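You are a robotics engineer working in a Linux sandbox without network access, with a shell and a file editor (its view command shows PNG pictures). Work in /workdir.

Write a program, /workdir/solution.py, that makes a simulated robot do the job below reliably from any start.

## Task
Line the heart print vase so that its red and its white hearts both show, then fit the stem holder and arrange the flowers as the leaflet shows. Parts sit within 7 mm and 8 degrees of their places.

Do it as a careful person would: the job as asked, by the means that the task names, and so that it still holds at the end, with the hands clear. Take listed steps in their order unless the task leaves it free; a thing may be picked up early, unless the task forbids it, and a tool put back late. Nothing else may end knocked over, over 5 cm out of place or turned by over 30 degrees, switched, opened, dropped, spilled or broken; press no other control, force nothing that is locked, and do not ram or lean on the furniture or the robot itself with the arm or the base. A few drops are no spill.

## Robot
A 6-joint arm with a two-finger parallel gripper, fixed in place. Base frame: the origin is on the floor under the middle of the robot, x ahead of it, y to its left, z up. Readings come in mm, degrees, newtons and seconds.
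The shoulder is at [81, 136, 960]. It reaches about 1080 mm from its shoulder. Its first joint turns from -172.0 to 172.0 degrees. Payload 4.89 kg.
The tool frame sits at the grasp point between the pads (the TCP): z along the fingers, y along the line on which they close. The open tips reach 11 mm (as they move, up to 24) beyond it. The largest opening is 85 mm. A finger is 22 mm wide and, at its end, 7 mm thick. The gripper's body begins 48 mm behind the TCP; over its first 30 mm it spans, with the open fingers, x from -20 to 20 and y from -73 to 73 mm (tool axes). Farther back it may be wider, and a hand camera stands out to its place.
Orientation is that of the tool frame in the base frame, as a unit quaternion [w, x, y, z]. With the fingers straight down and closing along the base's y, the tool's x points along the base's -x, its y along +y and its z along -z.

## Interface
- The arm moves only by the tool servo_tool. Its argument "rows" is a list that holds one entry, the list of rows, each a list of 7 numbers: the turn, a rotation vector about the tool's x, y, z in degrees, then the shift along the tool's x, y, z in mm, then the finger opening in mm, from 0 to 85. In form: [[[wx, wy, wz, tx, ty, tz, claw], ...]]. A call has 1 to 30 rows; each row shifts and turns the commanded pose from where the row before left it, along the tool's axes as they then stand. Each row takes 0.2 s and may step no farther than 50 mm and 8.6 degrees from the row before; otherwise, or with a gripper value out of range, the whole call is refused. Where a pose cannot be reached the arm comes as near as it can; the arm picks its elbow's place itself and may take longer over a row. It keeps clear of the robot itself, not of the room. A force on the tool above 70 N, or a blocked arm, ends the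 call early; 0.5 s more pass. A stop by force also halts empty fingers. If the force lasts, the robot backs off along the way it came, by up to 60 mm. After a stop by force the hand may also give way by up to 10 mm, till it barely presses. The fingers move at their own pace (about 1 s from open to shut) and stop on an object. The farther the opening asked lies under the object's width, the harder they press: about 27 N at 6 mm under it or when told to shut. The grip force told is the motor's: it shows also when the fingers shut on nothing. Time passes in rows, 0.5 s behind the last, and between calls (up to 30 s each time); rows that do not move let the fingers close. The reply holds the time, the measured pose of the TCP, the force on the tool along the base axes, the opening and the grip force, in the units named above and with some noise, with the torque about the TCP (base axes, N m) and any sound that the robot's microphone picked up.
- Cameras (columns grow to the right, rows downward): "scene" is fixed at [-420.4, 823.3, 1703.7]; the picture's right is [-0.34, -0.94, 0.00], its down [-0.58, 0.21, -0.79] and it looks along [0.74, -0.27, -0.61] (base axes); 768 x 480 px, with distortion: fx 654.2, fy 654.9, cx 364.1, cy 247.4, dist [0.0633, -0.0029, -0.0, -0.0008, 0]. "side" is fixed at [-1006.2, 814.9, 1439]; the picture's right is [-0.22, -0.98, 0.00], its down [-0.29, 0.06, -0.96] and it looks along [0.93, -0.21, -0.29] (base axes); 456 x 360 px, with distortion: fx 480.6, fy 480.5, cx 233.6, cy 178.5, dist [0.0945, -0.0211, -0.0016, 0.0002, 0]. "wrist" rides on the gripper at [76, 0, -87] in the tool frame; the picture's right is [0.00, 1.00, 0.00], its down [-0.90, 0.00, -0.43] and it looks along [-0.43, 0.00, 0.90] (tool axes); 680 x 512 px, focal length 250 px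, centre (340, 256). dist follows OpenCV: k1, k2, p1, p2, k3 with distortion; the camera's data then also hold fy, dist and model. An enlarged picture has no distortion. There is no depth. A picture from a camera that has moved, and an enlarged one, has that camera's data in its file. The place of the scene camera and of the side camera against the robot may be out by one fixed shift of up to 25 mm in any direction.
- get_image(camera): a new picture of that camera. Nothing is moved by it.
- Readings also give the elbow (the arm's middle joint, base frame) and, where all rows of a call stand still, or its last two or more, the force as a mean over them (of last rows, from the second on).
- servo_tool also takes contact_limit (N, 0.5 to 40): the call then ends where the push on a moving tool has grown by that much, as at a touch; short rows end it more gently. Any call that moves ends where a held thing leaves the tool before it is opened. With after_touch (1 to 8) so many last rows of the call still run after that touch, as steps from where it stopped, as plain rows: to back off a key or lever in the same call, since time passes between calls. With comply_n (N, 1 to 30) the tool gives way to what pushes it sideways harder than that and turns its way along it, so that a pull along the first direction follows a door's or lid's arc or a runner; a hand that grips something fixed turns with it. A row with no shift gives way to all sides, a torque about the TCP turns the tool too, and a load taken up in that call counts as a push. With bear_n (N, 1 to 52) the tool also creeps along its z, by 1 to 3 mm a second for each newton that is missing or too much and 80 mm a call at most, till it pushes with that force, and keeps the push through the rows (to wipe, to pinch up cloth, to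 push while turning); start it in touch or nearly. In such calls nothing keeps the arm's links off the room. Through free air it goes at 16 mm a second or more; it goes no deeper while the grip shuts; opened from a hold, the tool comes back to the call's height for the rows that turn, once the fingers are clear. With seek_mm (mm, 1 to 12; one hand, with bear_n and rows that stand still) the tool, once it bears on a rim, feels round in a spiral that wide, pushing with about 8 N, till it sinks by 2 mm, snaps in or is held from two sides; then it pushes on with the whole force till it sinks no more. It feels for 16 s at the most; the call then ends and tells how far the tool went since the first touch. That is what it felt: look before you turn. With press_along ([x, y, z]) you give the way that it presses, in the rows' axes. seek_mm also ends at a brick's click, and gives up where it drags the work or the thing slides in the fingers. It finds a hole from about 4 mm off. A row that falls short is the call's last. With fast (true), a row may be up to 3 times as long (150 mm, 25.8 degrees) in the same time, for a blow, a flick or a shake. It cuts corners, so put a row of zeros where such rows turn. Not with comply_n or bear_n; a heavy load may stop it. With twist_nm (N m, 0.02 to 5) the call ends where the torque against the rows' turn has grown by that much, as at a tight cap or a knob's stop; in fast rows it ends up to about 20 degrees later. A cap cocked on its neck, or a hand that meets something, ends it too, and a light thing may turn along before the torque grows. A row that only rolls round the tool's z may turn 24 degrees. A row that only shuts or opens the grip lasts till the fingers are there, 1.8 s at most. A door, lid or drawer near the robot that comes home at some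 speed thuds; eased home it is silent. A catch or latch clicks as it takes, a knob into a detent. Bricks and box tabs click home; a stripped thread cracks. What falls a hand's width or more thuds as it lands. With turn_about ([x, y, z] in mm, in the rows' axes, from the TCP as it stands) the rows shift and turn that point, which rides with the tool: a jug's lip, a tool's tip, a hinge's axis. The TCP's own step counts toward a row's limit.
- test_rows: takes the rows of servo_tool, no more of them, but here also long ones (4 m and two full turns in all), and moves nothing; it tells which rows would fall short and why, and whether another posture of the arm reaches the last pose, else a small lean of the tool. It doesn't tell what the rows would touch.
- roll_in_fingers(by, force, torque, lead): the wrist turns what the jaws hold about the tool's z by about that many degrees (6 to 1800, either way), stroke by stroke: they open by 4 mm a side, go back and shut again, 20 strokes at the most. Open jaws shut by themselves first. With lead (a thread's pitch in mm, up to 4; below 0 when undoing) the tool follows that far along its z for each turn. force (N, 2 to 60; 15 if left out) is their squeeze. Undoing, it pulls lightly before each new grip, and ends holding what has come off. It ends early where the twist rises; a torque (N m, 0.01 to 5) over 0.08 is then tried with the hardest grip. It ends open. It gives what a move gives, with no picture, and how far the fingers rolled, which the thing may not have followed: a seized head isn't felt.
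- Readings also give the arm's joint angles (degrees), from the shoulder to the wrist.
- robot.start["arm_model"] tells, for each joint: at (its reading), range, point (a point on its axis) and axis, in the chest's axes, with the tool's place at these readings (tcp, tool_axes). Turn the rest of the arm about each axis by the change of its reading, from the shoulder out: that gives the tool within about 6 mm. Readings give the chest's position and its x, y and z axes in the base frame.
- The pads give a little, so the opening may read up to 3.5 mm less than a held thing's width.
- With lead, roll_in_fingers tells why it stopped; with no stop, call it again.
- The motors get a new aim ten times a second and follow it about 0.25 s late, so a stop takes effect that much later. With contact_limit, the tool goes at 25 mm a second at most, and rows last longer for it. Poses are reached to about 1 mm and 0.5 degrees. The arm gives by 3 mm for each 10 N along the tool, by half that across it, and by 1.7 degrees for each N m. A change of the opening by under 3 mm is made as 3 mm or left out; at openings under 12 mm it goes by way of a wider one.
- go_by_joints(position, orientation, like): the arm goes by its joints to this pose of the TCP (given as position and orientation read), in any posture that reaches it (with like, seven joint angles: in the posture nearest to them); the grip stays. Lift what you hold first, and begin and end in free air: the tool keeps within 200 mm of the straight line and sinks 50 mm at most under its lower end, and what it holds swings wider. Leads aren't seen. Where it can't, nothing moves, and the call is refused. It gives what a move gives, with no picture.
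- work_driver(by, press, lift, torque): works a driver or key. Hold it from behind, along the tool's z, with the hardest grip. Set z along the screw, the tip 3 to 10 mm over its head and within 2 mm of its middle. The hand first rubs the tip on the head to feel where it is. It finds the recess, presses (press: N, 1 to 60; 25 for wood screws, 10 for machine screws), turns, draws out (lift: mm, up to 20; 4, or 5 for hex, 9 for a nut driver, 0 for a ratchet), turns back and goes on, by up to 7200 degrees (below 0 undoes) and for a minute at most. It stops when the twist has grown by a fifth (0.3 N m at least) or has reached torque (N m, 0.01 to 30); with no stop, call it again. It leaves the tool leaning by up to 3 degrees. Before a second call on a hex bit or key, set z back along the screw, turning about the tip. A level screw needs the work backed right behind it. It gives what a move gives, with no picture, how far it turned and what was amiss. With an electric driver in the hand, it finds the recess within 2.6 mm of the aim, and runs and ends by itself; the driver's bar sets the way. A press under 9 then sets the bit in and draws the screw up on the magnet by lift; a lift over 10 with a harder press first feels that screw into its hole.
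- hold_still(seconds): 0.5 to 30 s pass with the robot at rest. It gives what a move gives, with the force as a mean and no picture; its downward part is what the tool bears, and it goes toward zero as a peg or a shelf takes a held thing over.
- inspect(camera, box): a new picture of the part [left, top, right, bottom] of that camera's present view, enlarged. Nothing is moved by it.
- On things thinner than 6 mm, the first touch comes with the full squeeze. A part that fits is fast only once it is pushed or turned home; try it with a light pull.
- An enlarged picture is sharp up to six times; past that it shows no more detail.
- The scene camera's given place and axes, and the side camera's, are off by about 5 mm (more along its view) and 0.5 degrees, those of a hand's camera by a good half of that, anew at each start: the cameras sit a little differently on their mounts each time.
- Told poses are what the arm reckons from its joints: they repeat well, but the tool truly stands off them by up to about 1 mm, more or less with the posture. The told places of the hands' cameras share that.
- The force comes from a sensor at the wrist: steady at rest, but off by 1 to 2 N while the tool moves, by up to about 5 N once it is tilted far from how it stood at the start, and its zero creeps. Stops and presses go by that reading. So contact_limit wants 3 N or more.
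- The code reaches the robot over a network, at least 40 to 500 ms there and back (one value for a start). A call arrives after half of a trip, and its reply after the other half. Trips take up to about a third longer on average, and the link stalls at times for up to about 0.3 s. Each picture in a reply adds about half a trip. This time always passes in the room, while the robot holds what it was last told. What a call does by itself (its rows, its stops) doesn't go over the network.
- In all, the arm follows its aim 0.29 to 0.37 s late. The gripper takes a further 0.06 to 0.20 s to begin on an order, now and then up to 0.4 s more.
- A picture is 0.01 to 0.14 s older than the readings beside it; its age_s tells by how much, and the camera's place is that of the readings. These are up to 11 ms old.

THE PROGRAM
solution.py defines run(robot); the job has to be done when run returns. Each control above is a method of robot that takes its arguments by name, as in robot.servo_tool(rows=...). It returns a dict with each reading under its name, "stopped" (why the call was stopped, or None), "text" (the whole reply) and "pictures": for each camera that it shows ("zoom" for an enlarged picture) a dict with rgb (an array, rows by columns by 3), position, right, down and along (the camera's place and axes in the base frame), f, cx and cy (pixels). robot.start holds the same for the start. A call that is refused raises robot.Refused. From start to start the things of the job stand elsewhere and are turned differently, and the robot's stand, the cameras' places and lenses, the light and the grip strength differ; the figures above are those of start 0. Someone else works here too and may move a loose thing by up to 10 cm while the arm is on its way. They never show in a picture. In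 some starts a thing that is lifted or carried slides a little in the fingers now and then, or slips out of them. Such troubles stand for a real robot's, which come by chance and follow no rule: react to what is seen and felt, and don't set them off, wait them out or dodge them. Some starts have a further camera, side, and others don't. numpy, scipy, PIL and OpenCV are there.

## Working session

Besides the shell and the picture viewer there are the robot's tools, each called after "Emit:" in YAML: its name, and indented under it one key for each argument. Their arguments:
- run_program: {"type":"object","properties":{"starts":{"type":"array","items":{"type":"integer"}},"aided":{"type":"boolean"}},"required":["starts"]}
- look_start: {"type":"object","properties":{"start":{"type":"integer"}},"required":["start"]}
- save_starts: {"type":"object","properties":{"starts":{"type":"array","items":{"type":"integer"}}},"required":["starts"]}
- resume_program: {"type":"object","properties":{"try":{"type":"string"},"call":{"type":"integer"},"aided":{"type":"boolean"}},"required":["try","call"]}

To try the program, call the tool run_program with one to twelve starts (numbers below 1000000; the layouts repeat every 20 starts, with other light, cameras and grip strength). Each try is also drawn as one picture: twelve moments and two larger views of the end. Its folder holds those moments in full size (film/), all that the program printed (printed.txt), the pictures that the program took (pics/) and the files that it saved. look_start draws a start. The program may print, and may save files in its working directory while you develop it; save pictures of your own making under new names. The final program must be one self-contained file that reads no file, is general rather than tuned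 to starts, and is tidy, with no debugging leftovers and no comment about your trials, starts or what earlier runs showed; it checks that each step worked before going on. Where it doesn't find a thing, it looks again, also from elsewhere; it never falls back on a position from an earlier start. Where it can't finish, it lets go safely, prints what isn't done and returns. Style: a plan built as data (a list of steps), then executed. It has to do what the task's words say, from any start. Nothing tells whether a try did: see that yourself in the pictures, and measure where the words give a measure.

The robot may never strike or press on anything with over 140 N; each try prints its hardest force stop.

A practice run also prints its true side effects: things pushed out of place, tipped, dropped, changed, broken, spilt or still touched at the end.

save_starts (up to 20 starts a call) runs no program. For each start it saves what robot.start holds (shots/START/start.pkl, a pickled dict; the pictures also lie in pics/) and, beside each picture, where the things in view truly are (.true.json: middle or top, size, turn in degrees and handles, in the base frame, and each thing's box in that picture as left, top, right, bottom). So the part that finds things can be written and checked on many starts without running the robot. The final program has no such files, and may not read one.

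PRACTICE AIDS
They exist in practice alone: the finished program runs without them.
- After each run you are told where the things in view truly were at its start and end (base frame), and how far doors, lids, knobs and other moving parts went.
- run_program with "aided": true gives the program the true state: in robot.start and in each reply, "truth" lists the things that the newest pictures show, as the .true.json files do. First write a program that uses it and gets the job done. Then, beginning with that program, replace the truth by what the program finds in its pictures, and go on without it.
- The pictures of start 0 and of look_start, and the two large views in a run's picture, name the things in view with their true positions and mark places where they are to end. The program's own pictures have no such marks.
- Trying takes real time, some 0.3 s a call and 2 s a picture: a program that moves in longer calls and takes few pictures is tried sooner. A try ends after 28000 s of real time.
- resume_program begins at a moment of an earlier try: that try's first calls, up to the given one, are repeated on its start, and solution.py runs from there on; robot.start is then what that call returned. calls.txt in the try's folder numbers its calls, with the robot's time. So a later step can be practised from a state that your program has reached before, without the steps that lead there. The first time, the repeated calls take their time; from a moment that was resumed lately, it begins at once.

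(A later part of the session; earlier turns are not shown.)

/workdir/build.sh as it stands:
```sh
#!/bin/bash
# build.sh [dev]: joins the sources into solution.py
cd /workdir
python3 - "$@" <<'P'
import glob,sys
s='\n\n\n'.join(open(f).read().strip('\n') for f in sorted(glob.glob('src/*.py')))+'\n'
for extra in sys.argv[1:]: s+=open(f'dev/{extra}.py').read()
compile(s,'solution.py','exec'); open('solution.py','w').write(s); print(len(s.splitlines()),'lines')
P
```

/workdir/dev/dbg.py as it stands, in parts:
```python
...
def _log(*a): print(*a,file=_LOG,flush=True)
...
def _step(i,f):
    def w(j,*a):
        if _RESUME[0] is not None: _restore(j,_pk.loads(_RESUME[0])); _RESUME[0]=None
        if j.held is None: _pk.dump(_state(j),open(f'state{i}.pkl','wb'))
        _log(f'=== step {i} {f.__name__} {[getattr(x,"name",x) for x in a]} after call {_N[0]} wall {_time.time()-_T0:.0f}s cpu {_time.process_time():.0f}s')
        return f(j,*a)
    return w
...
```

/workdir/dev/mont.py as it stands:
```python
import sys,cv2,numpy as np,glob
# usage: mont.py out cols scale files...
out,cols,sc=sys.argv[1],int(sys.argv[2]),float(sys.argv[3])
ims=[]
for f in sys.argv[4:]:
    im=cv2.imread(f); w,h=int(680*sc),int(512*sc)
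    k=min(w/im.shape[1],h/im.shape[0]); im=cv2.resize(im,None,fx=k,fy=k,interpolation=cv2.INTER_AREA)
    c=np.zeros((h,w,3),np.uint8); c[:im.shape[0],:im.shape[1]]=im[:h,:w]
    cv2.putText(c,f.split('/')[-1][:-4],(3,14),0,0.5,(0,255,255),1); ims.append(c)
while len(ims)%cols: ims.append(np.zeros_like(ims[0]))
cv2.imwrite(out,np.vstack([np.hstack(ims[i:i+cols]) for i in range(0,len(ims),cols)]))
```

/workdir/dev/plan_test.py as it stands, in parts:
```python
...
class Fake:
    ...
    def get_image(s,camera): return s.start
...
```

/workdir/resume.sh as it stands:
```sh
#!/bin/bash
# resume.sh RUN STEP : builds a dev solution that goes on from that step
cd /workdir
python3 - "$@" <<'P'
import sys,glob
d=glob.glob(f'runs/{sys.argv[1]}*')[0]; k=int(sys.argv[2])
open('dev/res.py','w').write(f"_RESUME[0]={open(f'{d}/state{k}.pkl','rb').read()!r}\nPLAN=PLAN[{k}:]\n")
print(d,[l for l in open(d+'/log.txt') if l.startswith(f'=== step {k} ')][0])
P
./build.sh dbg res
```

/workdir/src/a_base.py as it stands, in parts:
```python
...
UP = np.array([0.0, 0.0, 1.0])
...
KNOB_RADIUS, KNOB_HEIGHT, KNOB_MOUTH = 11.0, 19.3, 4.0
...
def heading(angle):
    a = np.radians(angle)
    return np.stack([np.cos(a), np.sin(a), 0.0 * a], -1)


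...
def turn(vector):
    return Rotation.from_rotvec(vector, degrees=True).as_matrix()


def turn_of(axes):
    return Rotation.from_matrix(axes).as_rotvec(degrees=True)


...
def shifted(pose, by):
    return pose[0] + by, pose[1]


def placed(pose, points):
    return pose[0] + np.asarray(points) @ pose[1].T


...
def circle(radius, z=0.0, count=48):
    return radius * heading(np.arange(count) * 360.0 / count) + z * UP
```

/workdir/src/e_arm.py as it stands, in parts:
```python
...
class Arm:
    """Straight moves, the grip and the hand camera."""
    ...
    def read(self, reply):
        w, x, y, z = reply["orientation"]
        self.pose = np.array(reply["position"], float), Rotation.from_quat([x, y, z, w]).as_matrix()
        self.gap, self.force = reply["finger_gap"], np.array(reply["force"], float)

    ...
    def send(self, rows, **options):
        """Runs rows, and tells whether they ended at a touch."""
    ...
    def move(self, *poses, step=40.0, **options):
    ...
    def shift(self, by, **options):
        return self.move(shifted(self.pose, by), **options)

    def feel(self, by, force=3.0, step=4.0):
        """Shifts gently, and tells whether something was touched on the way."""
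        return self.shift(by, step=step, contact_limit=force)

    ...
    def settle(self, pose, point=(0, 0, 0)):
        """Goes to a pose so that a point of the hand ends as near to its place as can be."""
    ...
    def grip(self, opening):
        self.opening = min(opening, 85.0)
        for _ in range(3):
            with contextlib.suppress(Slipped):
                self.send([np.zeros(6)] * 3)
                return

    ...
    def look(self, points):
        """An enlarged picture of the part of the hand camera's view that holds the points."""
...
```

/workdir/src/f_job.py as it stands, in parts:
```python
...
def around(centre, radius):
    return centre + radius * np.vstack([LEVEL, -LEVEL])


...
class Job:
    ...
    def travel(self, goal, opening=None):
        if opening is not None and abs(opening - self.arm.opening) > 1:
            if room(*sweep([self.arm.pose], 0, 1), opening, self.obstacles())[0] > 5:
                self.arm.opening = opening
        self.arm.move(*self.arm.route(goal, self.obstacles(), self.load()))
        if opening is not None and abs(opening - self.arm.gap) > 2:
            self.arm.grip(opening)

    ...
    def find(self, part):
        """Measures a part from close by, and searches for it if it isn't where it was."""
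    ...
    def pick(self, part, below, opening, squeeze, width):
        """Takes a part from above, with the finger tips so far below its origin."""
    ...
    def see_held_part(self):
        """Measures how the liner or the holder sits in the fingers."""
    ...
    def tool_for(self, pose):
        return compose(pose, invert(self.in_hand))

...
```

```bash
cd /workdir && grep "fit vase" runs/020_start9/log.txt | tail -2; cat > dev/x1.py <<'P'
def run(robot):
    np.set_printoptions(precision=2,suppress=True)
    arm=Arm(robot); arm.opening=14
    start=arm.pose; down=(arm.pose[1].T@-UP).tolist()
    def wrench():
        r=robot.hold_still(seconds=1); arm.read(r); return arm.force,np.array(r['torque'])
    off=np.array([2.3,.4,30.7])
    for o in ((0,0),(2,0),(0,2),(-2,0),(0,-2),(1,-1),(1,1),(0,0)):
        arm.settle((np.array([start[0][0]+o[0],start[0][1]+o[1],948.5]),start[1]))
        f0,t0=wrench(); p0=arm.pose[0]
        arm.feel(-12*UP,12,2); z1=arm.pose[0][2]; f1,t1=wrench()
        r=robot.servo_tool(rows=[[[0,0,0,0,0,0,14]]*5],bear_n=10,press_along=down); arm.read(r)
        f,t=wrench(); f=f-f0; t=t-t0
        c=arm.pose[1]@(off+[0,0,0])-10*UP; t=t*1000-np.cross(c,f)
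        print(o,p0,z1,f1-f0,'|',arm.pose[0],'F',f,'contact',np.cross(UP,t)/f[2],r['stopped'])
        arm.shift((949-arm.pose[0][2])*UP,step=5)
    arm.shift(50*UP,step=10)
    arm.look(np.vstack([around(np.array([552,660,900.]),60),around(np.array([552,660,780.]),50),around(np.array([552,660,960.]),50)]))
P
./build.sh x1
```

```text
       > fit vase_edges [552.  659.9 905.1] d[ 0.2 -0.1  0.1] turn[ 0.1 -0.   0. ] q=0.81 
       > fit vase_edges [552.  659.8 905.2] d[-0.5 -0.   0.2] turn[ 0.1 -0.   0. ] q=0.79 
1363 lines
```

Emit:
resume_program:
  try: "020_start9"
  call: 55

```text
start 9: the program ran to its end; ended at 199 s after 68 calls; force stops 0; side effects: stem holder is still touched; picture: runs/021_start9/film.png
truly, at the start (base frame, mm): heart print vase middle [552.0, 660.0, 833.0], turned 51.0 degrees; pink card liner middle [388.0, 834.0, 831.0], turned -49.0 degrees; stem holder middle [308.0, 765.0, 796.0], turned -49.0 degrees; heart pick middle [697.0, 527.0, 864.0], turned -56.0 degrees; red rose middle [653.0, 590.0, 847.0], turned -56.0 degrees; white rosebud middle [551.0, 519.0, 831.0], turned -56.0 degrees; red rose middle [738.0, 466.0, 847.0], turned -56.0 degrees; pink rosebud middle [593.0, 458.0, 831.0], turned -56.0 degrees; red rose middle [603.0, 556.0, 848.0], turned -56.0 degrees; white rosebud middle [635.0, 397.0, 831.0], turned -56.0 degrees; red rose middle [685.0, 430.0, 848.0], turned -56.0 degrees; pink rosebud middle [643.0, 492.0, 831.0], turned -56.0 degrees
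truly, at the end (base frame, mm): heart print vase middle [552.0, 660.0, 833.0], turned 53.0 degrees; pink card liner middle [552.0, 660.0, 883.0], turned -52.0 degrees; stem holder middle [552.0, 660.0, 956.0], turned -37.0 degrees; heart pick middle [697.0, 527.0, 864.0], turned -56.0 degrees; red rose middle [653.0, 590.0, 847.0], turned -56.0 degrees; white rosebud middle [551.0, 519.0, 831.0], turned -56.0 degrees; red rose middle [738.0, 466.0, 847.0], turned -56.0 degrees; pink rosebud middle [593.0, 458.0, 831.0], turned -56.0 degrees; red rose middle [603.0, 556.0, 848.0], turned -56.0 degrees; white rosebud middle [635.0, 397.0, 831.0], turned -56.0 degrees; red rose middle [685.0, 430.0, 848.0], turned -56.0 degrees; pink rosebud middle [643.0, 492.0, 831.0], turned -56.0 degrees; leaflet middle [784.0, 679.0, 893.0], turned -45.0 degrees; stem block middle [644.0, 493.0, 780.0], turned -56.0 degrees; liner board middle [307.0, 846.0, 764.0], turned -49.0 degrees; teaspoon middle [605.0, 951.0, 767.0], turned 47.0 degrees
(0, 0) [548.  649.7 948.8] 945.7 [0.  0.  1.2] | [547.9 649.2 945.8] F [-1.1 -1.  10.5] contact [-11.32  -0.94   0.  ] None
(2, 0) [550.4 650.2 948.4] 945.8 [ 0.7 -0.2  1. ] | [549.7 649.3 945.7] F [-0.3 -0.9 10.5] contact [-20.   -1.4   0. ] None
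(0, 2) [548.  651.7 948.3] 945.6 [-0.2 -0.2  1. ] | [548.1 651.5 945.5] F [ 0.4 -1.3 10.7] contact [-7.33 -2.95  0.  ] None
(-2, 0) [546.  650.  948.3] 945.4 [0.2 0.6 0.3] | [545.7 649.6 945.5] F [-1.  -0.5 10.6] contact [ 3.4   4.58 -0.  ] None
(0, -2) [547.9 648.1 948.9] 945.5 [0.5 0.  1.4] | [548.3 647.9 945.4] F [-1.  -1.2 11.1] contact [-3.06  0.22  0.  ] None
(1, -1) [549.7 648.7 948.2] 945.3 [-0.5  0.3  1.3] | [549.  648.5 945.1] F [-1.9 -0.4  9. ] contact [26.39 -8.52  0.  ] None
(1, 1) [549.3 650.8 948.7] 945.0 [-0.3  0.5  1.2] | [548.4 650.6 944.8] F [-2.1 -0.7 10.3] contact [ 8.83 -7.76  0.  ] None
(0, 0) [548.  650.1 948.8] 945.1 [-0.4 -0.1  1. ] | [547.6 649.6 945. ] F [-1.4 -1.4  8.6] contact [ 4.74 13.44 -0.  ] None
```

```bash
cd /workdir && python3 dev/mont.py v/a.png 2 1.0 $(ls runs/021_start9/pics/*zoom.png | tail -1) $(ls runs/020_start9/pics/*zoom.png | tail -1); cat > dev/x1.py <<'P'
def run(robot):
    np.set_printoptions(precision=2,suppress=True)
    arm=Arm(robot); arm.opening=14
    start=arm.pose; down=(arm.pose[1].T@-UP).tolist()
    for n in (6,10,14,18,22,26,30,36,42):
        r=robot.servo_tool(rows=[[[0,0,0,0,0,0,14]]*8],bear_n=n,press_along=down); arm.read(r)
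        print(n,arm.pose[0],arm.force,r['torque'],r['stopped'],[l for l in r['text'].split('\n') if 'sound' in l or 'hear' in l or 'click' in l])
        if arm.pose[0][2]<941: break
    for k in range(8):
        arm.shift(1.5*UP); print('up',arm.pose[0],arm.force)
    arm.shift(40*UP,step=10); print(arm.force)
P
./build.sh x1
```

```text
1356 lines
```

View /workdir/v/a.png

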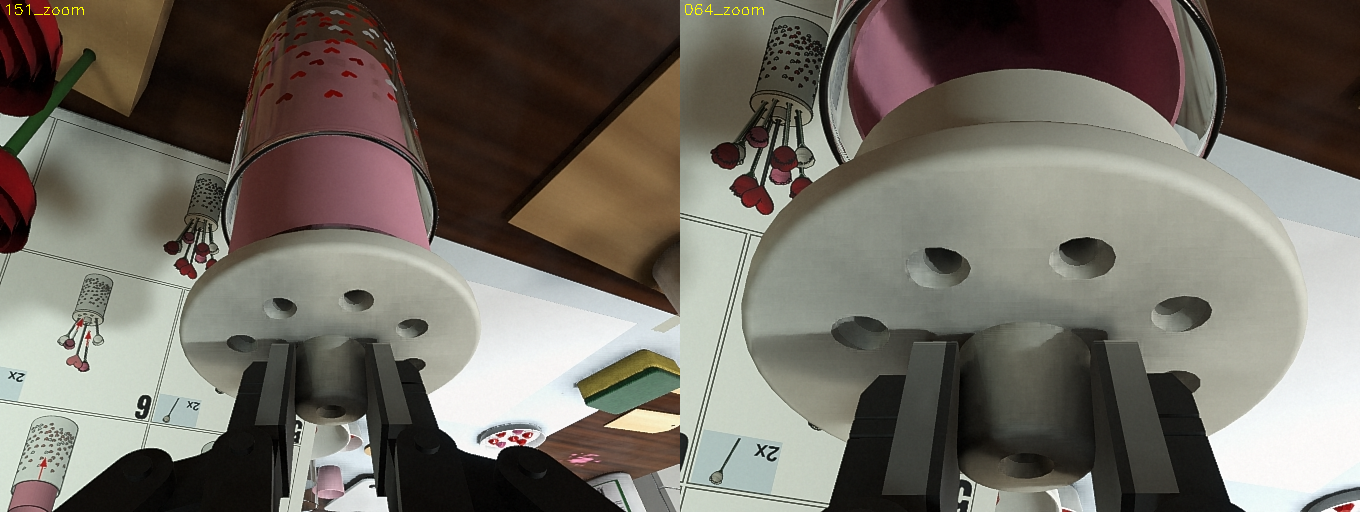

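Emit:
resume_program:
  try: "020_start9"
  call: 55

```text
start 9: the program ran to its end; ended at 126 s after 19 calls; force stops 0; side effects: stem holder is still touched; picture: runs/022_start9/film.png
truly, at the start (base frame, mm): heart print vase middle [552.0, 660.0, 833.0], turned 51.0 degrees; pink card liner middle [388.0, 834.0, 831.0], turned -49.0 degrees; stem holder middle [308.0, 765.0, 796.0], turned -49.0 degrees; heart pick middle [697.0, 527.0, 864.0], turned -56.0 degrees; red rose middle [653.0, 590.0, 847.0], turned -56.0 degrees; white rosebud middle [551.0, 519.0, 831.0], turned -56.0 degrees; red rose middle [738.0, 466.0, 847.0], turned -56.0 degrees; pink rosebud middle [593.0, 458.0, 831.0], turned -56.0 degrees; red rose middle [603.0, 556.0, 848.0], turned -56.0 degrees; white rosebud middle [635.0, 397.0, 831.0], turned -56.0 degrees; red rose middle [685.0, 430.0, 848.0], turned -56.0 degrees; pink rosebud middle [643.0, 492.0, 831.0], turned -56.0 degrees
truly, at the end (base frame, mm): heart print vase middle [552.0, 660.0, 833.0], turned 51.0 degrees; pink card liner middle [552.0, 661.0, 862.0], turned -52.0 degrees; stem holder middle [552.0, 661.0, 936.0], turned -39.0 degrees; heart pick middle [697.0, 527.0, 864.0], turned -56.0 degrees; red rose middle [653.0, 590.0, 847.0], turned -56.0 degrees; white rosebud middle [551.0, 519.0, 831.0], turned -56.0 degrees; red rose middle [738.0, 466.0, 847.0], turned -56.0 degrees; pink rosebud middle [593.0, 458.0, 831.0], turned -56.0 degrees; red rose middle [603.0, 556.0, 848.0], turned -56.0 degrees; white rosebud middle [635.0, 397.0, 831.0], turned -56.0 degrees; red rose middle [685.0, 430.0, 848.0], turned -56.0 degrees; pink rosebud middle [643.0, 492.0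, 831.0], turned -56.0 degrees; leaflet middle [784.0, 679.0, 893.0], turned -45.0 degrees; stem block middle [644.0, 493.0, 780.0], turned -56.0 degrees; liner board middle [307.0, 846.0, 764.0], turned -49.0 degrees; teaspoon middle [605.0, 951.0, 767.0], turned 47.0 degrees
6 [548.2 649.7 946.1] [ 0.7 -0.2  4.9] [0.14, -0.01, 0.03] None []
10 [548.5 649.4 945.9] [1.  0.8 9.1] [0.23, -0.05, 0.01] None []
14 [548.4 649.3 945.5] [ 2.2  0.1 12.6] [0.31, -0.11, 0.02] None []
18 [548.3 649.3 944.3] [ 2.4  0.3 17.9] [0.29, 0.0, 0.02] None []
22 [548.2 649.2 944.2] [ 2.  -0.3 21.3] [0.36, 0.04, 0.05] None []
26 [548.2 649.3 944.2] [ 0.2 -2.7 24.9] [0.32, 0.05, 0.06] None []
30 [548.2 649.3 944.1] [-0.2 -3.1 30. ] [0.35, 0.12, 0.07] None []
36 [548.1 649.1 944. ] [ 0.4 -1.6 34.7] [0.42, 0.11, 0.07] None []
42 [548.1 649.2 943.9] [-1.4 -3.8 41.7] [0.35, 0.14, 0.08] None []
up [548.1 649.2 943.9] [-1.  -3.6 38.1]
up [548.2 649.3 943.9] [-1.1 -3.9 36.7]
up [548.2 649.4 943.9] [-1.4 -3.8 34.8]
up [548.2 649.5 943.9] [-1.1 -3.7 31.6]
up [548.2 649.5 943.9] [-0.7 -3.7 30. ]
up [548.3 649.6 943.9] [-0.4 -3.5 26.4]
up [548.3 649.7 944. ] [-0.4 -3.  24.8]
up [548.3 649.8 944. ] [ 0.4 -2.9 21.6]
[ 0.4 -0.2 -1.5]
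```

```bash
cd /workdir && for r in 020_start3 020_start4 020_start6 020_start7 020_start10; do echo == $r; sed -n '/=== step 2/,/=== step 3/p' runs/$r/log.txt | cut -c1-125 | grep  "feel<fit_holder\|seek<\|liner_outl\|fit vase" | tail -n +2 | grep -v "^.*d\[.*q=0.[0-5]" ; done; cat runs/021_start9/calls.txt | sed -n '50,62p' | cut -c1-200
```

```text
== 020_start3
       > fit vase_edges [560.6 691.6 906.1] d[-0.7 -1.3  1.1] turn[-0.1 -0.1 -0. ] q=0.74 
       > fit liner_outline [561.8 692.4 898.3] d[1.  1.7 0.3] turn[0.1 0.2 0. ] q=0.80 
 53   79.1 feel<fit_holder                    9 [557.  683.8 956.3] F [-1.3  0.4  1.4] g 21.1 28.1  
 55   82.1 feel<fit_holder                    7 [556.2 683.8 945. ] F [-1.  -0.1  1. ] g 21.1 28.1 stopped in row 7: the forc
 56   99.5 seek<fit_holder                    2 [554.  678.8 939.5] F [1.4 1.5 7.1] g 21.1 28.3  
== 020_start4
       > fit vase_edges [480.1 669.5 905.5] d[-0.5  0.   0.5] turn[0.  0.1 0. ] q=0.76 
       > fit liner_outline [479.2 666.6 899.5] d[-1.6 -1.5  1.5] turn[-0.1  0.3 -0. ] q=0.82 
 84  143.2 feel<fit_holder                    9 [476.4 657.5 954.5] F [ 0.2 -0.2  0. ] g 21.2 39.4  
 86  146.6 feel<fit_holder                    7 [476.9 660.4 946.6] F [ 0.1 -0.5  0.4] g 21.2 39.1 stopped in row 6: the forc
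 87  164.2 seek<fit_holder                    2 [476.7 661.  940.9] F [-1.9 -2.2  6.7] g 21.2 38.1  
== 020_start6
       > fit vase_edges [538.  664.4 904.9] d[-0.3  0.4 -0.1] turn[0.  0.1 0. ] q=0.75 
       > fit liner_outline [537.9 662.9 898.9] d[ 0.3 -1.3  0.9] turn[-0.1  0.4  0. ] q=0.85 
 54   82.2 feel<fit_holder                    9 [534.2 654.  955.4] F [-1.5  0.8  0. ] g 21.6 42.1  
 56   85.2 feel<fit_holder                    7 [534.  653.8 943.5] F [-1.3 -0.4  1.5] g 21.6 42.1 stopped in row 7: the forc
 57  102.5 seek<fit_holder                    2 [533.3 649.8 940.3] F [-0.7  3.6  9. ] g 21.2 42.1  
== 020_start7
       > fit vase_edges [529.7 687.6 903.8] d[ 0.9  0.8 -1.2] turn[-0.  0.  0.] q=0.69 
       > fit liner_outline [529.9 687.5 897.3] d[ 2.5  2.9 -0.7] turn[-0.5  0.5 -0. ] q=0.88 
 54   74.6 feel<fit_holder                    9 [525.9 679.1 954.4] F [ 0.8 -0.1  0.5] g 21.2 25.4  
 57   78.3 feel<fit_holder                    7 [524.2 676.6 944.2] F [ 0.7 -0.3  0.6] g 21.2 25.9 stopped in row 7: the forc
 58   95.6 seek<fit_holder                    2 [528.  680.9 939.9] F [-4.1 -1.1  8.6] g 21.2 25.0  
== 020_start10
       > fit liner_outline [480.5 689.9 899.9] d[ 0.4 -2.9  1.9] turn[0.6 0.1 0. ] q=0.88 
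 55   81.9 feel<fit_holder                    9 [477.3 680.4 955. ] F [-0.1  1.5 -1.7] g 21.1 39.4  
 57   85.2 feel<fit_holder                    7 [476.7 681.7 941.4] F [-0.9  1.2  0.3] g 21.1 39.6 stopped in row 7: the forc
50 83.8 s servo_tool
51 84.1 s inspect
52 85.6 s servo_tool
53 88.3 s servo_tool
54 89.5 s servo_tool
55 91.3 s servo_tool
56 91.6 s get_image
57 92.9 s servo_tool
58 94.0 s servo_tool
59 95.8 s hold_still
60 98.2 s servo_tool
61 100.0 s hold_still
62 101.9 s servo_tool
```

```bash
cd /workdir && cat > dev/x1.py <<'P'
def run(robot):
    np.set_printoptions(precision=1,suppress=True)
    arm=Arm(robot); arm.opening=14
    start=arm.pose; off=np.array([2.3,.4,30.7]); centre=np.array([552.3,660.2,0])
    def truth():
        t=robot.get_image(camera='scene')['truth']
        return [(x['name'][:6],x['centre'],x['yaw'],x['tilt']) for x in t if x['name'] in('pink card liner','stem holder','heart print vase')]
    def go(yaw,z,o=(0,0,0)):
        ax=turn(yaw*UP)@start[1]; arm.settle((centre+o+z*UP-ax@off,ax),off)
    for yaw in (0,8,16,24,32,-8,-16):
        go(yaw,924); f0=arm.force[2]; out=[]
        for k in range(18):
            arm.send([[0,0,0,*(arm.pose[1].T@-UP)]])
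            out.append(f'{placed(arm.pose,off)[2]-911:.1f}:{arm.force[2]-f0:.1f}')
            if arm.force[2]-f0>3: break
        print(yaw,' '.join(out[5:]))
        arm.shift(14*UP,step=5); print('   ',truth())
P
./build.sh x1
```

```text
1362 lines
```

Emit:
resume_program:
  try: "020_start9"
  call: 53
  aided: true

```text
start 9: the program ran to its end; ended at 191 s after 92 calls; force stops 0; side effects: stem holder is still touched; picture: runs/023_start9/film.png
truly, at the start (base frame, mm): heart print vase middle [552.0, 660.0, 833.0], turned 51.0 degrees; pink card liner middle [388.0, 834.0, 831.0], turned -49.0 degrees; stem holder middle [308.0, 765.0, 796.0], turned -49.0 degrees; heart pick middle [697.0, 527.0, 864.0], turned -56.0 degrees; red rose middle [653.0, 590.0, 847.0], turned -56.0 degrees; white rosebud middle [551.0, 519.0, 831.0], turned -56.0 degrees; red rose middle [738.0, 466.0, 847.0], turned -56.0 degrees; pink rosebud middle [593.0, 458.0, 831.0], turned -56.0 degrees; red rose middle [603.0, 556.0, 848.0], turned -56.0 degrees; white rosebud middle [635.0, 397.0, 831.0], turned -56.0 degrees; red rose middle [685.0, 430.0, 848.0], turned -56.0 degrees; pink rosebud middle [643.0, 492.0, 831.0], turned -56.0 degrees
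truly, at the end (base frame, mm): heart print vase middle [552.0, 660.0, 833.0], turned 52.0 degrees; pink card liner middle [553.0, 661.0, 848.0], turned -47.0 degrees; stem holder middle [553.0, 661.0, 922.0], turned -55.0 degrees; heart pick middle [697.0, 527.0, 864.0], turned -56.0 degrees; red rose middle [653.0, 590.0, 847.0], turned -56.0 degrees; white rosebud middle [551.0, 519.0, 831.0], turned -56.0 degrees; red rose middle [738.0, 466.0, 847.0], turned -56.0 degrees; pink rosebud middle [593.0, 458.0, 831.0], turned -56.0 degrees; red rose middle [603.0, 556.0, 848.0], turned -56.0 degrees; white rosebud middle [635.0, 397.0, 831.0], turned -56.0 degrees; red rose middle [685.0, 430.0, 848.0], turned -56.0 degrees; pink rosebud middle [643.0, 492.0, 831.0], turned -56.0 degrees; stem block middle [644.0, 493.0, 780.0], turned -56.0 degrees; leaflet middle [784.0, 679.0, 893.0], turned -45.0 degrees; liner board middle [307.0, 846.0, 764.0], turned -49.0 degrees; teaspoon middle [605.0, 951.0, 767.0], turned 47.0 degrees
0 6.7:-0.4 6.5:-0.3 6.2:2.2 6.2:4.3
    [('heart ', [552.0, 660.0, 833.0], 51.0, 0), ('pink c', [553.0, 660.0, 847.0], -52.0, 0), ('stem h', [553.0, 660.0, 921.0], -40.0, 0)]
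8 7.8:-0.3 6.6:0.2 6.4:2.4 6.4:4.6
    [('heart ', [552.0, 660.0, 833.0], 51.0, 0), ('pink c', [553.0, 660.0, 848.0], -45.0, 0), ('stem h', [553.0, 661.0, 921.0], -32.0, 1)]
16 7.6:0.0 6.7:-0.4 5.2:-0.4 3.9:-0.2 3.7:-0.3 2.4:-0.1 1.9:1.0 1.8:3.1
    [('heart ', [552.0, 660.0, 833.0], 51.0, 0), ('pink c', [552.0, 660.0, 835.0], -45.0, 0), ('stem h', [553.0, 661.0, 917.0], -24.0, 1)]
24 6.7:0.5 6.6:0.9 6.5:3.3
    [('heart ', [552.0, 660.0, 833.0], 51.0, 0), ('pink c', [552.0, 660.0, 835.0], -45.0, 0), ('stem h', [553.0, 660.0, 922.0], -16.0, 0)]
32 8.3:0.0 7.3:1.1 7.2:3.1
    [('heart ', [552.0, 660.0, 833.0], 51.0, 0), ('pink c', [552.0, 660.0, 848.0], -45.0, 0), ('stem h', [552.0, 660.0, 922.0], -8.0, 1)]
-8 7.3:-0.2 6.2:0.1 5.8:1.9 5.4:2.9 3.8:2.9 3.8:2.6 3.8:5.1
    [('heart ', [552.0, 660.0, 833.0], 52.0, 0), ('pink c', [553.0, 661.0, 835.0], -47.0, 0), ('stem h', [553.0, 662.0, 918.0], -47.0, 4)]
-16 6.8:0.8 6.7:3.0 6.7:3.9
    [('heart ', [552.0, 660.0, 833.0], 52.0, 0), ('pink c', [553.0, 661.0, 848.0], -47.0, 0), ('stem h', [553.0, 661.0, 922.0], -55.0, 3)]
```

```bash
cd /workdir && ./resume.sh 020_start9 1 && cat > dev/x2.py <<'P'
def probe(j):
    j.find(j.vase); rim=j.vase.pose[0]; arm=j.arm
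    j.pick(j.holder, 12 - KNOB_HEIGHT, 45, 14, 2 * KNOB_RADIUS)
    seat=rim+6*UP, turn(-40*UP)
    j.travel(j.tool_for(shifted(seat,55*UP))); j.see_held_part()
    def truth():
        t=j.robot.get_image(camera='scene')['truth']
        return [(x['name'][:6],x['centre'],x['yaw'],x['tilt']) for x in t if x['name'] in('stem holder','heart print vase')]
    for yaw,o in [(y,(0,0,0)) for y in range(-40,-10,4)]+[(-40,o) for o in circle(1.5,0,4)]+[(-40,o) for o in circle(3,0,4)]:
        arm.settle(j.tool_for((seat[0]+o+10*UP,turn(yaw*UP))),j.in_hand[0])
        arm.feel(-13*UP,3,1.5); p=placed(arm.pose,j.in_hand[0])
        print(yaw,p-seat[0],truth() if yaw==-40 and not np.any(o) else '')
        arm.shift((seat[0][2]+10-p[2])*UP)
    print(truth())
PLAN=[('probe',_step(1,probe),())]
P
./build.sh dbg res x2
```

```text
runs/020_start9 === step 1 line_vase [] after call 15 wall 43s cpu 5s

1426 lines
1441 lines
```

Emit:
resume_program:
  try: "020_start9"
  call: 15
  aided: true

```text
start 9: the program ran to its end; ended at 132 s after 76 calls; force stops 0; side effects: stem holder is still touched; picture: runs/024_start9/film.png
truly, at the start (base frame, mm): heart print vase middle [552.0, 660.0, 833.0], turned 51.0 degrees; pink card liner middle [388.0, 834.0, 831.0], turned -49.0 degrees; stem holder middle [308.0, 765.0, 796.0], turned -49.0 degrees; heart pick middle [697.0, 527.0, 864.0], turned -56.0 degrees; red rose middle [653.0, 590.0, 847.0], turned -56.0 degrees; white rosebud middle [551.0, 519.0, 831.0], turned -56.0 degrees; red rose middle [738.0, 466.0, 847.0], turned -56.0 degrees; pink rosebud middle [593.0, 458.0, 831.0], turned -56.0 degrees; red rose middle [603.0, 556.0, 848.0], turned -56.0 degrees; white rosebud middle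 [635.0, 397.0, 831.0], turned -56.0 degrees; red rose middle [685.0, 430.0, 848.0], turned -56.0 degrees; pink rosebud middle [643.0, 492.0, 831.0], turned -56.0 degrees
truly, at the end (base frame, mm): heart print vase middle [553.0, 660.0, 833.0], turned 53.0 degrees; pink card liner middle [388.0, 834.0, 831.0], turned -49.0 degrees; stem holder middle [553.0, 657.0, 913.0], turned -37.0 degrees; heart pick middle [697.0, 527.0, 864.0], turned -56.0 degrees; red rose middle [653.0, 590.0, 847.0], turned -56.0 degrees; white rosebud middle [551.0, 519.0, 831.0], turned -56.0 degrees; red rose middle [738.0, 466.0, 847.0], turned -56.0 degrees; pink rosebud middle [593.0, 458.0, 831.0], turned -56.0 degrees; red rose middle [603.0, 556.0, 848.0], turned -56.0 degrees; white rosebud middle [635.0, 397.0, 831.0], turned -56.0 degrees; red rose middle [685.0, 430.0, 848.0], turned -56.0 degrees; pink rosebud middle [643.0, 492.0, 831.0], turned -56.0 degrees; stem block middle [644.0, 493.0, 780.0], turned -56.0 degrees; leaflet middle [784.0, 679.0, 893.0], turned -45.0 degrees; liner board middle [307.0, 846.0, 764.0], turned -49.0 degrees; teaspoon middle [605.0, 951.0, 767.0], turned 47.0 degrees
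-40 [-0.1  0.3  5.9] [('heart ', [552.0, 660.0, 833.0], 51.0, 0), ('stem h', [553.0, 661.0, 908.0], -40.0, 1)]
-36 [ 0.1 -0.5  5.9] 
-32 [-0.8  0.3  1.4] 
-28 [-0.3 -0.5  4.6] 
-24 [ 0.6 -0.5  5.7] 
-20 [-0.1 -0.7  4.6] 
-16 [-0.6 -0.2  4.4] 
-12 [ 0.1 -0.1  5.1] 
-40 [ 1.8 -0.4  6.6] 
-40 [-0.2  2.   5.2] 
-40 [-1.3 -0.1  4.6] 
-40 [-0.1 -1.6  4.4] 
-40 [2.6 0.2 6.6] 
-40 [-0.   2.7  4.9] 
-40 [-2.7 -0.2  6.9] 
-40 [ 0.  -3.   5.6] 
[('heart ', [553.0, 660.0, 833.0], 53.0, 0), ('stem h', [553.0, 657.0, 913.0], -37.0, 0)]
All done.
```

```bash
cd /workdir && cat > dev/x1.py <<'P'
def run(robot):
    np.set_printoptions(precision=1,suppress=True)
    arm=Arm(robot); arm.opening=14
    start=arm.pose; off=np.array([2.3,.4,30.7]); centre=np.array([552.0,660.2,0])
    def truth():
        t=robot.get_image(camera='scene')['truth']
        return [(x['name'][:6],x['centre'],x['yaw'],x['tilt']) for x in t if x['name'] in('pink card liner','stem holder','heart print vase')]
    def pose(z,o=(0,0,0),rot=(0,0,0)):
        ax=turn(rot)@start[1]; return (centre+o+(911+z)*UP-ax@off,ax)
    def h(): return round(placed(arm.pose,off)[2]-911,1)
    down=(start[1].T@-UP).tolist()
    for name in ('twist bear','twist pos','wobble bear'):
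        out=[]
        for o in circle(1.2,0,5):
            arm.settle(pose(10,o),off); f0=arm.force[2]
            arm.feel(-12*UP,3,1.5); z=h()
            if z>2.5:
                if name=='twist bear': arm.move(*[pose(z,o,a*UP) for a in (6,12,6,0,-6,-12,-6,0)*2],bear_n=max(1,3+f0),press_along=down)
                if name=='twist pos': arm.move(*[pose(z-0.35*k,o,a*UP) for k,a in enumerate((6,12,6,0,-6,-12,-6,0)*2)],contact_limit=12)
                if name=='wobble bear': arm.move(*[pose(z,o,2.5*heading(a)) for a in range(0,721,45)],pose(z,o),bear_n=max(1,3+f0),press_along=down)
            z2=h(); arm.feel(-7*UP,4,1.5)
            out.append((z,z2,h()))
            arm.shift((11-h())*UP,step=5)
        print(name,*[tuple(map(float,x)) for x in out],truth())
P
./build.sh x1
```

```text
1369 lines
```

Emit:
resume_program:
  try: "020_start9"
  call: 53
  aided: true

```text
start 9: the program ran to its end; ended at 261 s after 92 calls; force stops 0; side effects: stem holder is still touched; picture: runs/025_start9/film.png
truly, at the start (base frame, mm): heart print vase middle [552.0, 660.0, 833.0], turned 51.0 degrees; pink card liner middle [388.0, 834.0, 831.0], turned -49.0 degrees; stem holder middle [308.0, 765.0, 796.0], turned -49.0 degrees; heart pick middle [697.0, 527.0, 864.0], turned -56.0 degrees; red rose middle [653.0, 590.0, 847.0], turned -56.0 degrees; white rosebud middle [551.0, 519.0, 831.0], turned -56.0 degrees; red rose middle [738.0, 466.0, 847.0], turned -56.0 degrees; pink rosebud middle [593.0, 458.0, 831.0], turned -56.0 degrees; red rose middle [603.0, 556.0, 848.0], turned -56.0 degrees; white rosebud middle [635.0, 397.0, 831.0], turned -56.0 degrees; red rose middle [685.0, 430.0, 848.0], turned -56.0 degrees; pink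 rosebud middle [643.0, 492.0, 831.0], turned -56.0 degrees
truly, at the end (base frame, mm): heart print vase middle [553.0, 660.0, 833.0], turned 49.0 degrees; pink card liner middle [553.0, 659.0, 835.0], turned -54.0 degrees; stem holder middle [553.0, 659.0, 915.0], turned -32.0 degrees; heart pick middle [697.0, 527.0, 864.0], turned -56.0 degrees; red rose middle [653.0, 590.0, 847.0], turned -56.0 degrees; white rosebud middle [551.0, 519.0, 831.0], turned -56.0 degrees; red rose middle [738.0, 466.0, 847.0], turned -56.0 degrees; pink rosebud middle [593.0, 458.0, 831.0], turned -56.0 degrees; red rose middle [603.0, 556.0, 848.0], turned -56.0 degrees; white rosebud middle [635.0, 397.0, 831.0], turned -56.0 degrees; red rose middle [685.0, 430.0, 848.0], turned -56.0 degrees; pink rosebud middle [643.0, 492.0, 831.0], turned -56.0 degrees; stem block middle [644.0, 493.0, 780.0], turned -56.0 degrees; leaflet middle [784.0, 679.0, 893.0], turned -45.0 degrees; liner board middle [307.0, 846.0, 764.0], turned -49.0 degrees; teaspoon middle [605.0, 951.0, 767.0], turned 47.0 degrees
twist bear (6.3, 6.0, 6.0) (5.9, 5.9, 5.9) (5.8, 5.5, 5.5) (5.5, 5.5, 5.5) (5.5, 5.5, 5.5) [('heart ', [552.0, 660.0, 833.0], 51.0, 0), ('pink c', [553.0, 659.0, 841.0], -49.0, 0), ('stem h', [553.0, 659.0, 914.0], -36.0, 0)]
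twist pos (5.5, 5.3, 5.3) (5.1, 4.8, 4.7) (5.1, 4.6, 4.6) (4.4, 4.1, 4.1) (4.6, 4.3, 4.3) [('heart ', [553.0, 660.0, 833.0], 49.0, 0), ('pink c', [553.0, 658.0, 841.0], -48.0, 0), ('stem h', [553.0, 658.0, 914.0], -34.0, 1)]
wobble bear (4.6, 4.4, 4.4) (3.5, 4.4, 3.7) (4.9, 4.8, 4.3) (4.7, 4.8, 4.5) (4.6, -0.4, -0.6) [('heart ', [553.0, 660.0, 833.0], 49.0, 0), ('pink c', [553.0, 659.0, 835.0], -54.0, 0), ('stem h', [553.0, 659.0, 915.0], -32.0, 0)]
```

```bash
cd /workdir && cat > dev/x1.py <<'P'
def run(robot):
    np.set_printoptions(precision=1,suppress=True)
    arm=Arm(robot); arm.opening=14
    start=arm.pose; off=np.array([2.3,.4,30.7]); centre=np.array([552.0,660.2,0])
    def truth():
        t=robot.get_image(camera='scene')['truth']
        return [(x['name'][:6],x['centre'],x['yaw'],x['tilt']) for x in t if x['name'] in('pink card liner','stem holder','heart print vase')]
    def pose(z,o=(0,0,0),rot=(0,0,0)):
        ax=turn(rot)@start[1]; return (centre+o+(911+z)*UP-ax@off,ax)
    def h(): return round(placed(arm.pose,off)[2]-911,1)
    def regrip():
        t=[x for x in truth() if x[0]=='stem h'][0]
        arm.settle((np.array(t[1])+8*UP-start[1]@off,start[1])); arm.grip(14)
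    for z in (12,12,9,7):
        arm.settle(pose(z),off); arm.grip(32); print('drop from',z,truth()); regrip(); arm.shift(12*UP,step=5)
    for name in ('tilt x','tilt y','push'):
        out=[]
        for o in circle(1.0,0,4):
            if name=='push':
                arm.settle(pose(12,o),off); arm.feel(-16*UP,15,6); out.append((h(),)); 
            else:
                u=heading(50) if name=='tilt x' else heading(140); rot=4*np.cross(UP,u)
                arm.settle(pose(12,o-1.5*u,rot),off); arm.feel(-12*UP,3,1.5); z=h()
                arm.move(pose(z,o+1.0*u,rot),step=1); arm.feel(-3*UP,3,1.5); z1=h()
                arm.move(pose(z1-2.7,o+0.5*u),step=1,contact_limit=8); z2=h(); arm.feel(-7*UP,4,1.5)
                out.append((z,z1,z2,h()))
            arm.shift((11-h())*UP,step=5)
        print(name,*[tuple(map(float,x)) for x in out],truth())
P
./build.sh x1
```

```text
1373 lines
```

Emit:
resume_program:
  try: "020_start9"
  call: 53
  aided: true

```text
start 9: the program ran to its end; ended at 244 s after 109 calls; force stops 0; side effects: stem holder is still touched; picture: runs/026_start9/film.png
truly, at the start (base frame, mm): heart print vase middle [552.0, 660.0, 833.0], turned 51.0 degrees; pink card liner middle [388.0, 834.0, 831.0], turned -49.0 degrees; stem holder middle [308.0, 765.0, 796.0], turned -49.0 degrees; heart pick middle [697.0, 527.0, 864.0], turned -56.0 degrees; red rose middle [653.0, 590.0, 847.0], turned -56.0 degrees; white rosebud middle [551.0, 519.0, 831.0], turned -56.0 degrees; red rose middle [738.0, 466.0, 847.0], turned -56.0 degrees; pink rosebud middle [593.0, 458.0, 831.0], turned -56.0 degrees; red rose middle [603.0, 556.0, 848.0], turned -56.0 degrees; white rosebud middle [635.0, 397.0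, 831.0], turned -56.0 degrees; red rose middle [685.0, 430.0, 848.0], turned -56.0 degrees; pink rosebud middle [643.0, 492.0, 831.0], turned -56.0 degrees
truly, at the end (base frame, mm): heart print vase middle [545.0, 654.0, 835.0], turned 53.0 degrees; pink card liner middle [547.0, 655.0, 839.0], turned -55.0 degrees; stem holder middle [552.0, 659.0, 912.0], turned -33.0 degrees; heart pick middle [697.0, 527.0, 864.0], turned -56.0 degrees; red rose middle [653.0, 590.0, 847.0], turned -56.0 degrees; white rosebud middle [551.0, 519.0, 831.0], turned -56.0 degrees; red rose middle [738.0, 466.0, 847.0], turned -56.0 degrees; pink rosebud middle [593.0, 458.0, 831.0], turned -56.0 degrees; red rose middle [603.0, 556.0, 848.0], turned -56.0 degrees; white rosebud middle [635.0, 397.0, 831.0], turned -56.0 degrees; red rose middle [685.0, 430.0, 848.0], turned -56.0 degrees; pink rosebud middle [643.0, 492.0, 831.0], turned -56.0 degrees; stem block middle [644.0, 493.0, 780.0], turned -56.0 degrees; leaflet middle [784.0, 679.0, 893.0], turned -45.0 degrees; liner board middle [307.0, 846.0, 764.0], turned -49.0 degrees; teaspoon middle [605.0, 951.0, 767.0], turned 47.0 degrees
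drop from 12 [('heart ', [552.0, 660.0, 833.0], 51.0, 0), ('pink c', [553.0, 660.0, 835.0], -53.0, 0), ('stem h', [553.0, 660.0, 910.0], -39.0, 0)]
drop from 12 [('heart ', [552.0, 660.0, 833.0], 51.0, 0), ('pink c', [552.0, 661.0, 835.0], -60.0, 0), ('stem h', [551.0, 661.0, 904.0], -38.0, 0)]
drop from 9 [('heart ', [552.0, 660.0, 833.0], 51.0, 0), ('pink c', [552.0, 661.0, 836.0], -59.0, 0), ('stem h', [552.0, 661.0, 903.0], -37.0, 0)]
drop from 7 [('heart ', [552.0, 660.0, 833.0], 51.0, 0), ('pink c', [552.0, 660.0, 836.0], -59.0, 0), ('stem h', [553.0, 660.0, 906.0], -36.0, 4)]
tilt x (5.2, 2.4, 0.7, 0.5) (5.3, 5.5, 2.4, 1.6) (5.5, 5.4, 5.2, 4.3) (3.9, 3.8, 1.0, 0.2) [('heart ', [553.0, 660.0, 833.0], 53.0, 0), ('pink c', [553.0, 659.0, 835.0], -56.0, 0), ('stem h', [553.0, 659.0, 915.0], -34.0, 0)]
tilt y (4.1, 2.8, 0.1, -0.1) (3.4, 2.6, 0.3, 0.2) (3.3, 2.9, 0.9, 0.5) (3.4, 3.2, 2.9, 2.6) [('heart ', [552.0, 659.0, 833.0], 53.0, 0), ('pink c', [553.0, 658.0, 836.0], -57.0, 1), ('stem h', [552.0, 658.0, 914.0], -34.0, 3)]
push (10.3,) (0.3,) (3.6,) (-0.8,) [('heart ', [551.0, 658.0, 838.0], 52.0, 2), ('pink c', [551.0, 659.0, 841.0], -55.0, 2), ('stem h', [552.0, 660.0, 910.0], -33.0, 0)]
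```

```bash
cd /workdir && cat > dev/x1.py <<'P'
def run(robot):
    np.set_printoptions(precision=1,suppress=True)
    arm=Arm(robot); arm.opening=14
    start=arm.pose; off=np.array([2.3,.4,30.7]); centre=np.array([552.0,660.2,0])
    def truth():
        t=robot.get_image(camera='scene')['truth']
        return {x['name'][:6]:(x['centre'],x['yaw'],x['tilt']) for x in t if x['name'] in('pink card liner','stem holder','heart print vase')}
    def pose(z,o=(0,0,0),rot=(0,0,0)):
        ax=turn(rot)@start[1]; return (centre+o+(911+z)*UP-ax@off,ax)
    def h(): return round(placed(arm.pose,off)[2]-911,1)
    for k,o in enumerate(np.vstack([circle(1.5,0,5),-circle(1.5,0,5)])):
        u=heading(140 if k%2 else -40); rot=4*np.cross(UP,u)
        arm.settle(pose(12,o-1.5*u,rot),off); arm.feel(-12*UP,3,1.5); z=h()
        arm.move(pose(z,o+1.0*u,rot),step=1); arm.feel(-3*UP,3,1.5); z1=h()
        arm.move(pose(z1-2.7,o+0.5*u),step=1,contact_limit=15); z2=h(); arm.move(pose(-6,o+0.3*u),step=3,contact_limit=18); z3=h()
        arm.grip(32); t=truth(); print(o[:2],z,z1,z2,z3,t['stem h'],t['heart '])
        arm.settle((np.array(t['stem h'][0])+8*UP-start[1]@off,start[1])); arm.grip(14)
        arm.shift(14*UP,step=5); t=truth()
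        if t['heart '][0][2]>834: 
            print('  vase lifted',t['heart ']); arm.move(pose(14,0*u,rot)); arm.move(pose(14,0*u,-rot)); arm.move(pose(14)); t=truth(); print('  ',t['heart '])
        centre=np.array(t['heart '][0])*[1,1,0]
P
./build.sh x1
```

```text
1366 lines
```

Emit:
resume_program:
  try: "020_start9"
  call: 53
  aided: true

```text
start 9: the program ran to its end; ended at 321 s after 162 calls; force stops 0; side effects: stem holder is still touched; picture: runs/027_start9/film.png
truly, at the start (base frame, mm): heart print vase middle [552.0, 660.0, 833.0], turned 51.0 degrees; pink card liner middle [388.0, 834.0, 831.0], turned -49.0 degrees; stem holder middle [308.0, 765.0, 796.0], turned -49.0 degrees; heart pick middle [697.0, 527.0, 864.0], turned -56.0 degrees; red rose middle [653.0, 590.0, 847.0], turned -56.0 degrees; white rosebud middle [551.0, 519.0, 831.0], turned -56.0 degrees; red rose middle [738.0, 466.0, 847.0], turned -56.0 degrees; pink rosebud middle [593.0, 458.0, 831.0], turned -56.0 degrees; red rose middle [603.0, 556.0, 848.0], turned -56.0 degrees; white rosebud middle [635.0, 397.0, 831.0], turned -56.0 degrees; red rose middle [685.0, 430.0, 848.0], turned -56.0 degrees; pink rosebud middle [643.0, 492.0, 831.0], turned -56.0 degrees
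truly, at the end (base frame, mm): heart print vase middle [553.0, 659.0, 833.0], turned 54.0 degrees; pink card liner middle [551.0, 659.0, 836.0], turned -57.0 degrees; stem holder middle [551.0, 658.0, 908.0], turned -34.0 degrees; heart pick middle [697.0, 527.0, 864.0], turned -56.0 degrees; red rose middle [653.0, 590.0, 847.0], turned -56.0 degrees; white rosebud middle [551.0, 519.0, 831.0], turned -56.0 degrees; red rose middle [738.0, 466.0, 847.0], turned -56.0 degrees; pink rosebud middle [593.0, 458.0, 831.0], turned -56.0 degrees; red rose middle [603.0, 556.0, 848.0], turned -56.0 degrees; white rosebud middle [635.0, 397.0, 831.0], turned -56.0 degrees; red rose middle [685.0, 430.0, 848.0], turned -56.0 degrees; pink rosebud middle [643.0, 492.0, 831.0], turned -56.0 degrees; stem block middle [644.0, 493.0, 780.0], turned -56.0 degrees; leaflet middle [784.0, 679.0, 893.0], turned -45.0 degrees; liner board middle [307.0, 846.0, 764.0], turned -49.0 degrees; teaspoon middle [605.0, 951.0, 767.0], turned 47.0 degrees
[1.5 0. ] 9.5 9.1 6.3 4.6 ([554.0, 660.0, 909.0], -40.0, 0) ([552.0, 660.0, 833.0], 51.0, 0)
[0.5 1.4] 6.7 6.5 4.6 4.5 ([553.0, 662.0, 909.0], -38.0, 1) ([553.0, 660.0, 833.0], 52.0, 0)
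[-1.2  0.9] 5.5 4.9 2.9 2.7 ([553.0, 661.0, 907.0], -36.0, 2) ([553.0, 660.0, 833.0], 52.0, 0)
[-1.2 -0.9] 6.5 7.3 5.8 4.3 ([552.0, 659.0, 906.0], -34.0, 4) ([553.0, 660.0, 833.0], 52.0, 0)
[ 0.5 -1.4] 2.9 3.2 0.9 0.1 ([553.0, 658.0, 904.0], -34.0, 0) ([553.0, 659.0, 833.0], 52.0, 0)
[-1.5 -0. ] 4.0 3.5 1.2 0.9 ([552.0, 659.0, 904.0], -34.0, 0) ([553.0, 659.0, 833.0], 52.0, 0)
[-0.5 -1.4] 5.1 5.0 3.6 3.1 ([552.0, 658.0, 903.0], -35.0, 0) ([553.0, 659.0, 833.0], 52.0, 0)
[ 1.2 -0.9] 3.2 2.9 4.1 2.5 ([555.0, 658.0, 906.0], -34.0, 4) ([553.0, 658.0, 833.0], 53.0, 0)
[1.2 0.9] 5.5 6.0 4.5 3.7 ([555.0, 661.0, 907.0], -36.0, 5) ([553.0, 659.0, 833.0], 53.0, 0)
[-0.5  1.4] 6.0 5.7 5.7 3.7 ([551.0, 659.0, 906.0], -35.0, 4) ([553.0, 659.0, 833.0], 53.0, 0)
```

```bash
cd /workdir && cat > dev/x2.py <<'P'
def probe(j):
    j.find(j.vase); rim=j.vase.pose[0]; arm=j.arm
    j.pick(j.holder, 12 - KNOB_HEIGHT, 45, 14, 2 * KNOB_RADIUS)
    seat=rim+6*UP, turn(-40*UP)
    j.travel(j.tool_for(shifted(seat,55*UP))); j.see_held_part()
    def truth():
        t=j.robot.get_image(camera='scene')['truth']
        return [(x['centre'],x['yaw'],x['tilt']) for x in t if x['name'] in('stem holder','heart print vase','pink card liner')]
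    out=[]
    for yaw in (-40,-32,-24):
        for x,y in itertools.product((-2,-1,0,1),(-1.5,-.5,.5,1.5)):
            arm.move(j.tool_for((seat[0]+[x,y,10],turn(yaw*UP))))
            t0=np.array(j.robot.hold_still(seconds=.5)['torque'])
            arm.feel(-12*UP,2.5,1); p=placed(arm.pose,j.in_hand[0])
            out.append((yaw,p-seat[0],turn_of(arm.pose[1]@j.in_hand[1]@turn(-yaw*UP))))
            arm.shift((seat[0][2]+10-p[2])*UP)
        _log(truth())
    _pk.dump(out,open('map.pkl','wb'))
PLAN=[('probe',_step(1,probe),())]
P
./build.sh dbg res x2
```

```text
1445 lines
```

Emit:
resume_program:
  try: "020_start9"
  call: 15
  aided: true

```text
start 9: the program ran to its end; ended at 355 s after 212 calls; force stops 0; side effects: stem holder is still touched; picture: runs/028_start9/film.png
truly, at the start (base frame, mm): heart print vase middle [552.0, 660.0, 833.0], turned 51.0 degrees; pink card liner middle [388.0, 834.0, 831.0], turned -49.0 degrees; stem holder middle [308.0, 765.0, 796.0], turned -49.0 degrees; heart pick middle [697.0, 527.0, 864.0], turned -56.0 degrees; red rose middle [653.0, 590.0, 847.0], turned -56.0 degrees; white rosebud middle [551.0, 519.0, 831.0], turned -56.0 degrees; red rose middle [738.0, 466.0, 847.0], turned -56.0 degrees; pink rosebud middle [593.0, 458.0, 831.0], turned -56.0 degrees; red rose middle [603.0, 556.0, 848.0], turned -56.0 degrees; white rosebud middle [635.0, 397.0, 831.0], turned -56.0 degrees; red rose middle [685.0, 430.0, 848.0], turned -56.0 degrees; pink rosebud middle [643.0, 492.0, 831.0], turned -56.0 degrees
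truly, at the end (base frame, mm): heart print vase middle [552.0, 660.0, 833.0], turned 52.0 degrees; pink card liner middle [388.0, 834.0, 831.0], turned -49.0 degrees; stem holder middle [553.0, 663.0, 913.0], turned -20.0 degrees; heart pick middle [697.0, 527.0, 864.0], turned -56.0 degrees; red rose middle [653.0, 590.0, 847.0], turned -56.0 degrees; white rosebud middle [551.0, 519.0, 831.0], turned -56.0 degrees; red rose middle [738.0, 466.0, 847.0], turned -56.0 degrees; pink rosebud middle [593.0, 458.0, 831.0], turned -56.0 degrees; red rose middle [603.0, 556.0, 848.0], turned -56.0 degrees; white rosebud middle [635.0, 397.0, 831.0], turned -56.0 degrees; red rose middle [685.0, 430.0, 848.0], turned -56.0 degrees; pink rosebud middle [643.0, 492.0, 831.0], turned -56.0 degrees; stem block middle [644.0, 493.0, 780.0], turned -56.0 degrees; leaflet middle [784.0, 679.0, 893.0], turned -45.0 degrees; liner board middle [307.0, 846.0, 764.0], turned -49.0 degrees; teaspoon middle [605.0, 951.0, 767.0], turned 47.0 degrees
All done.
```

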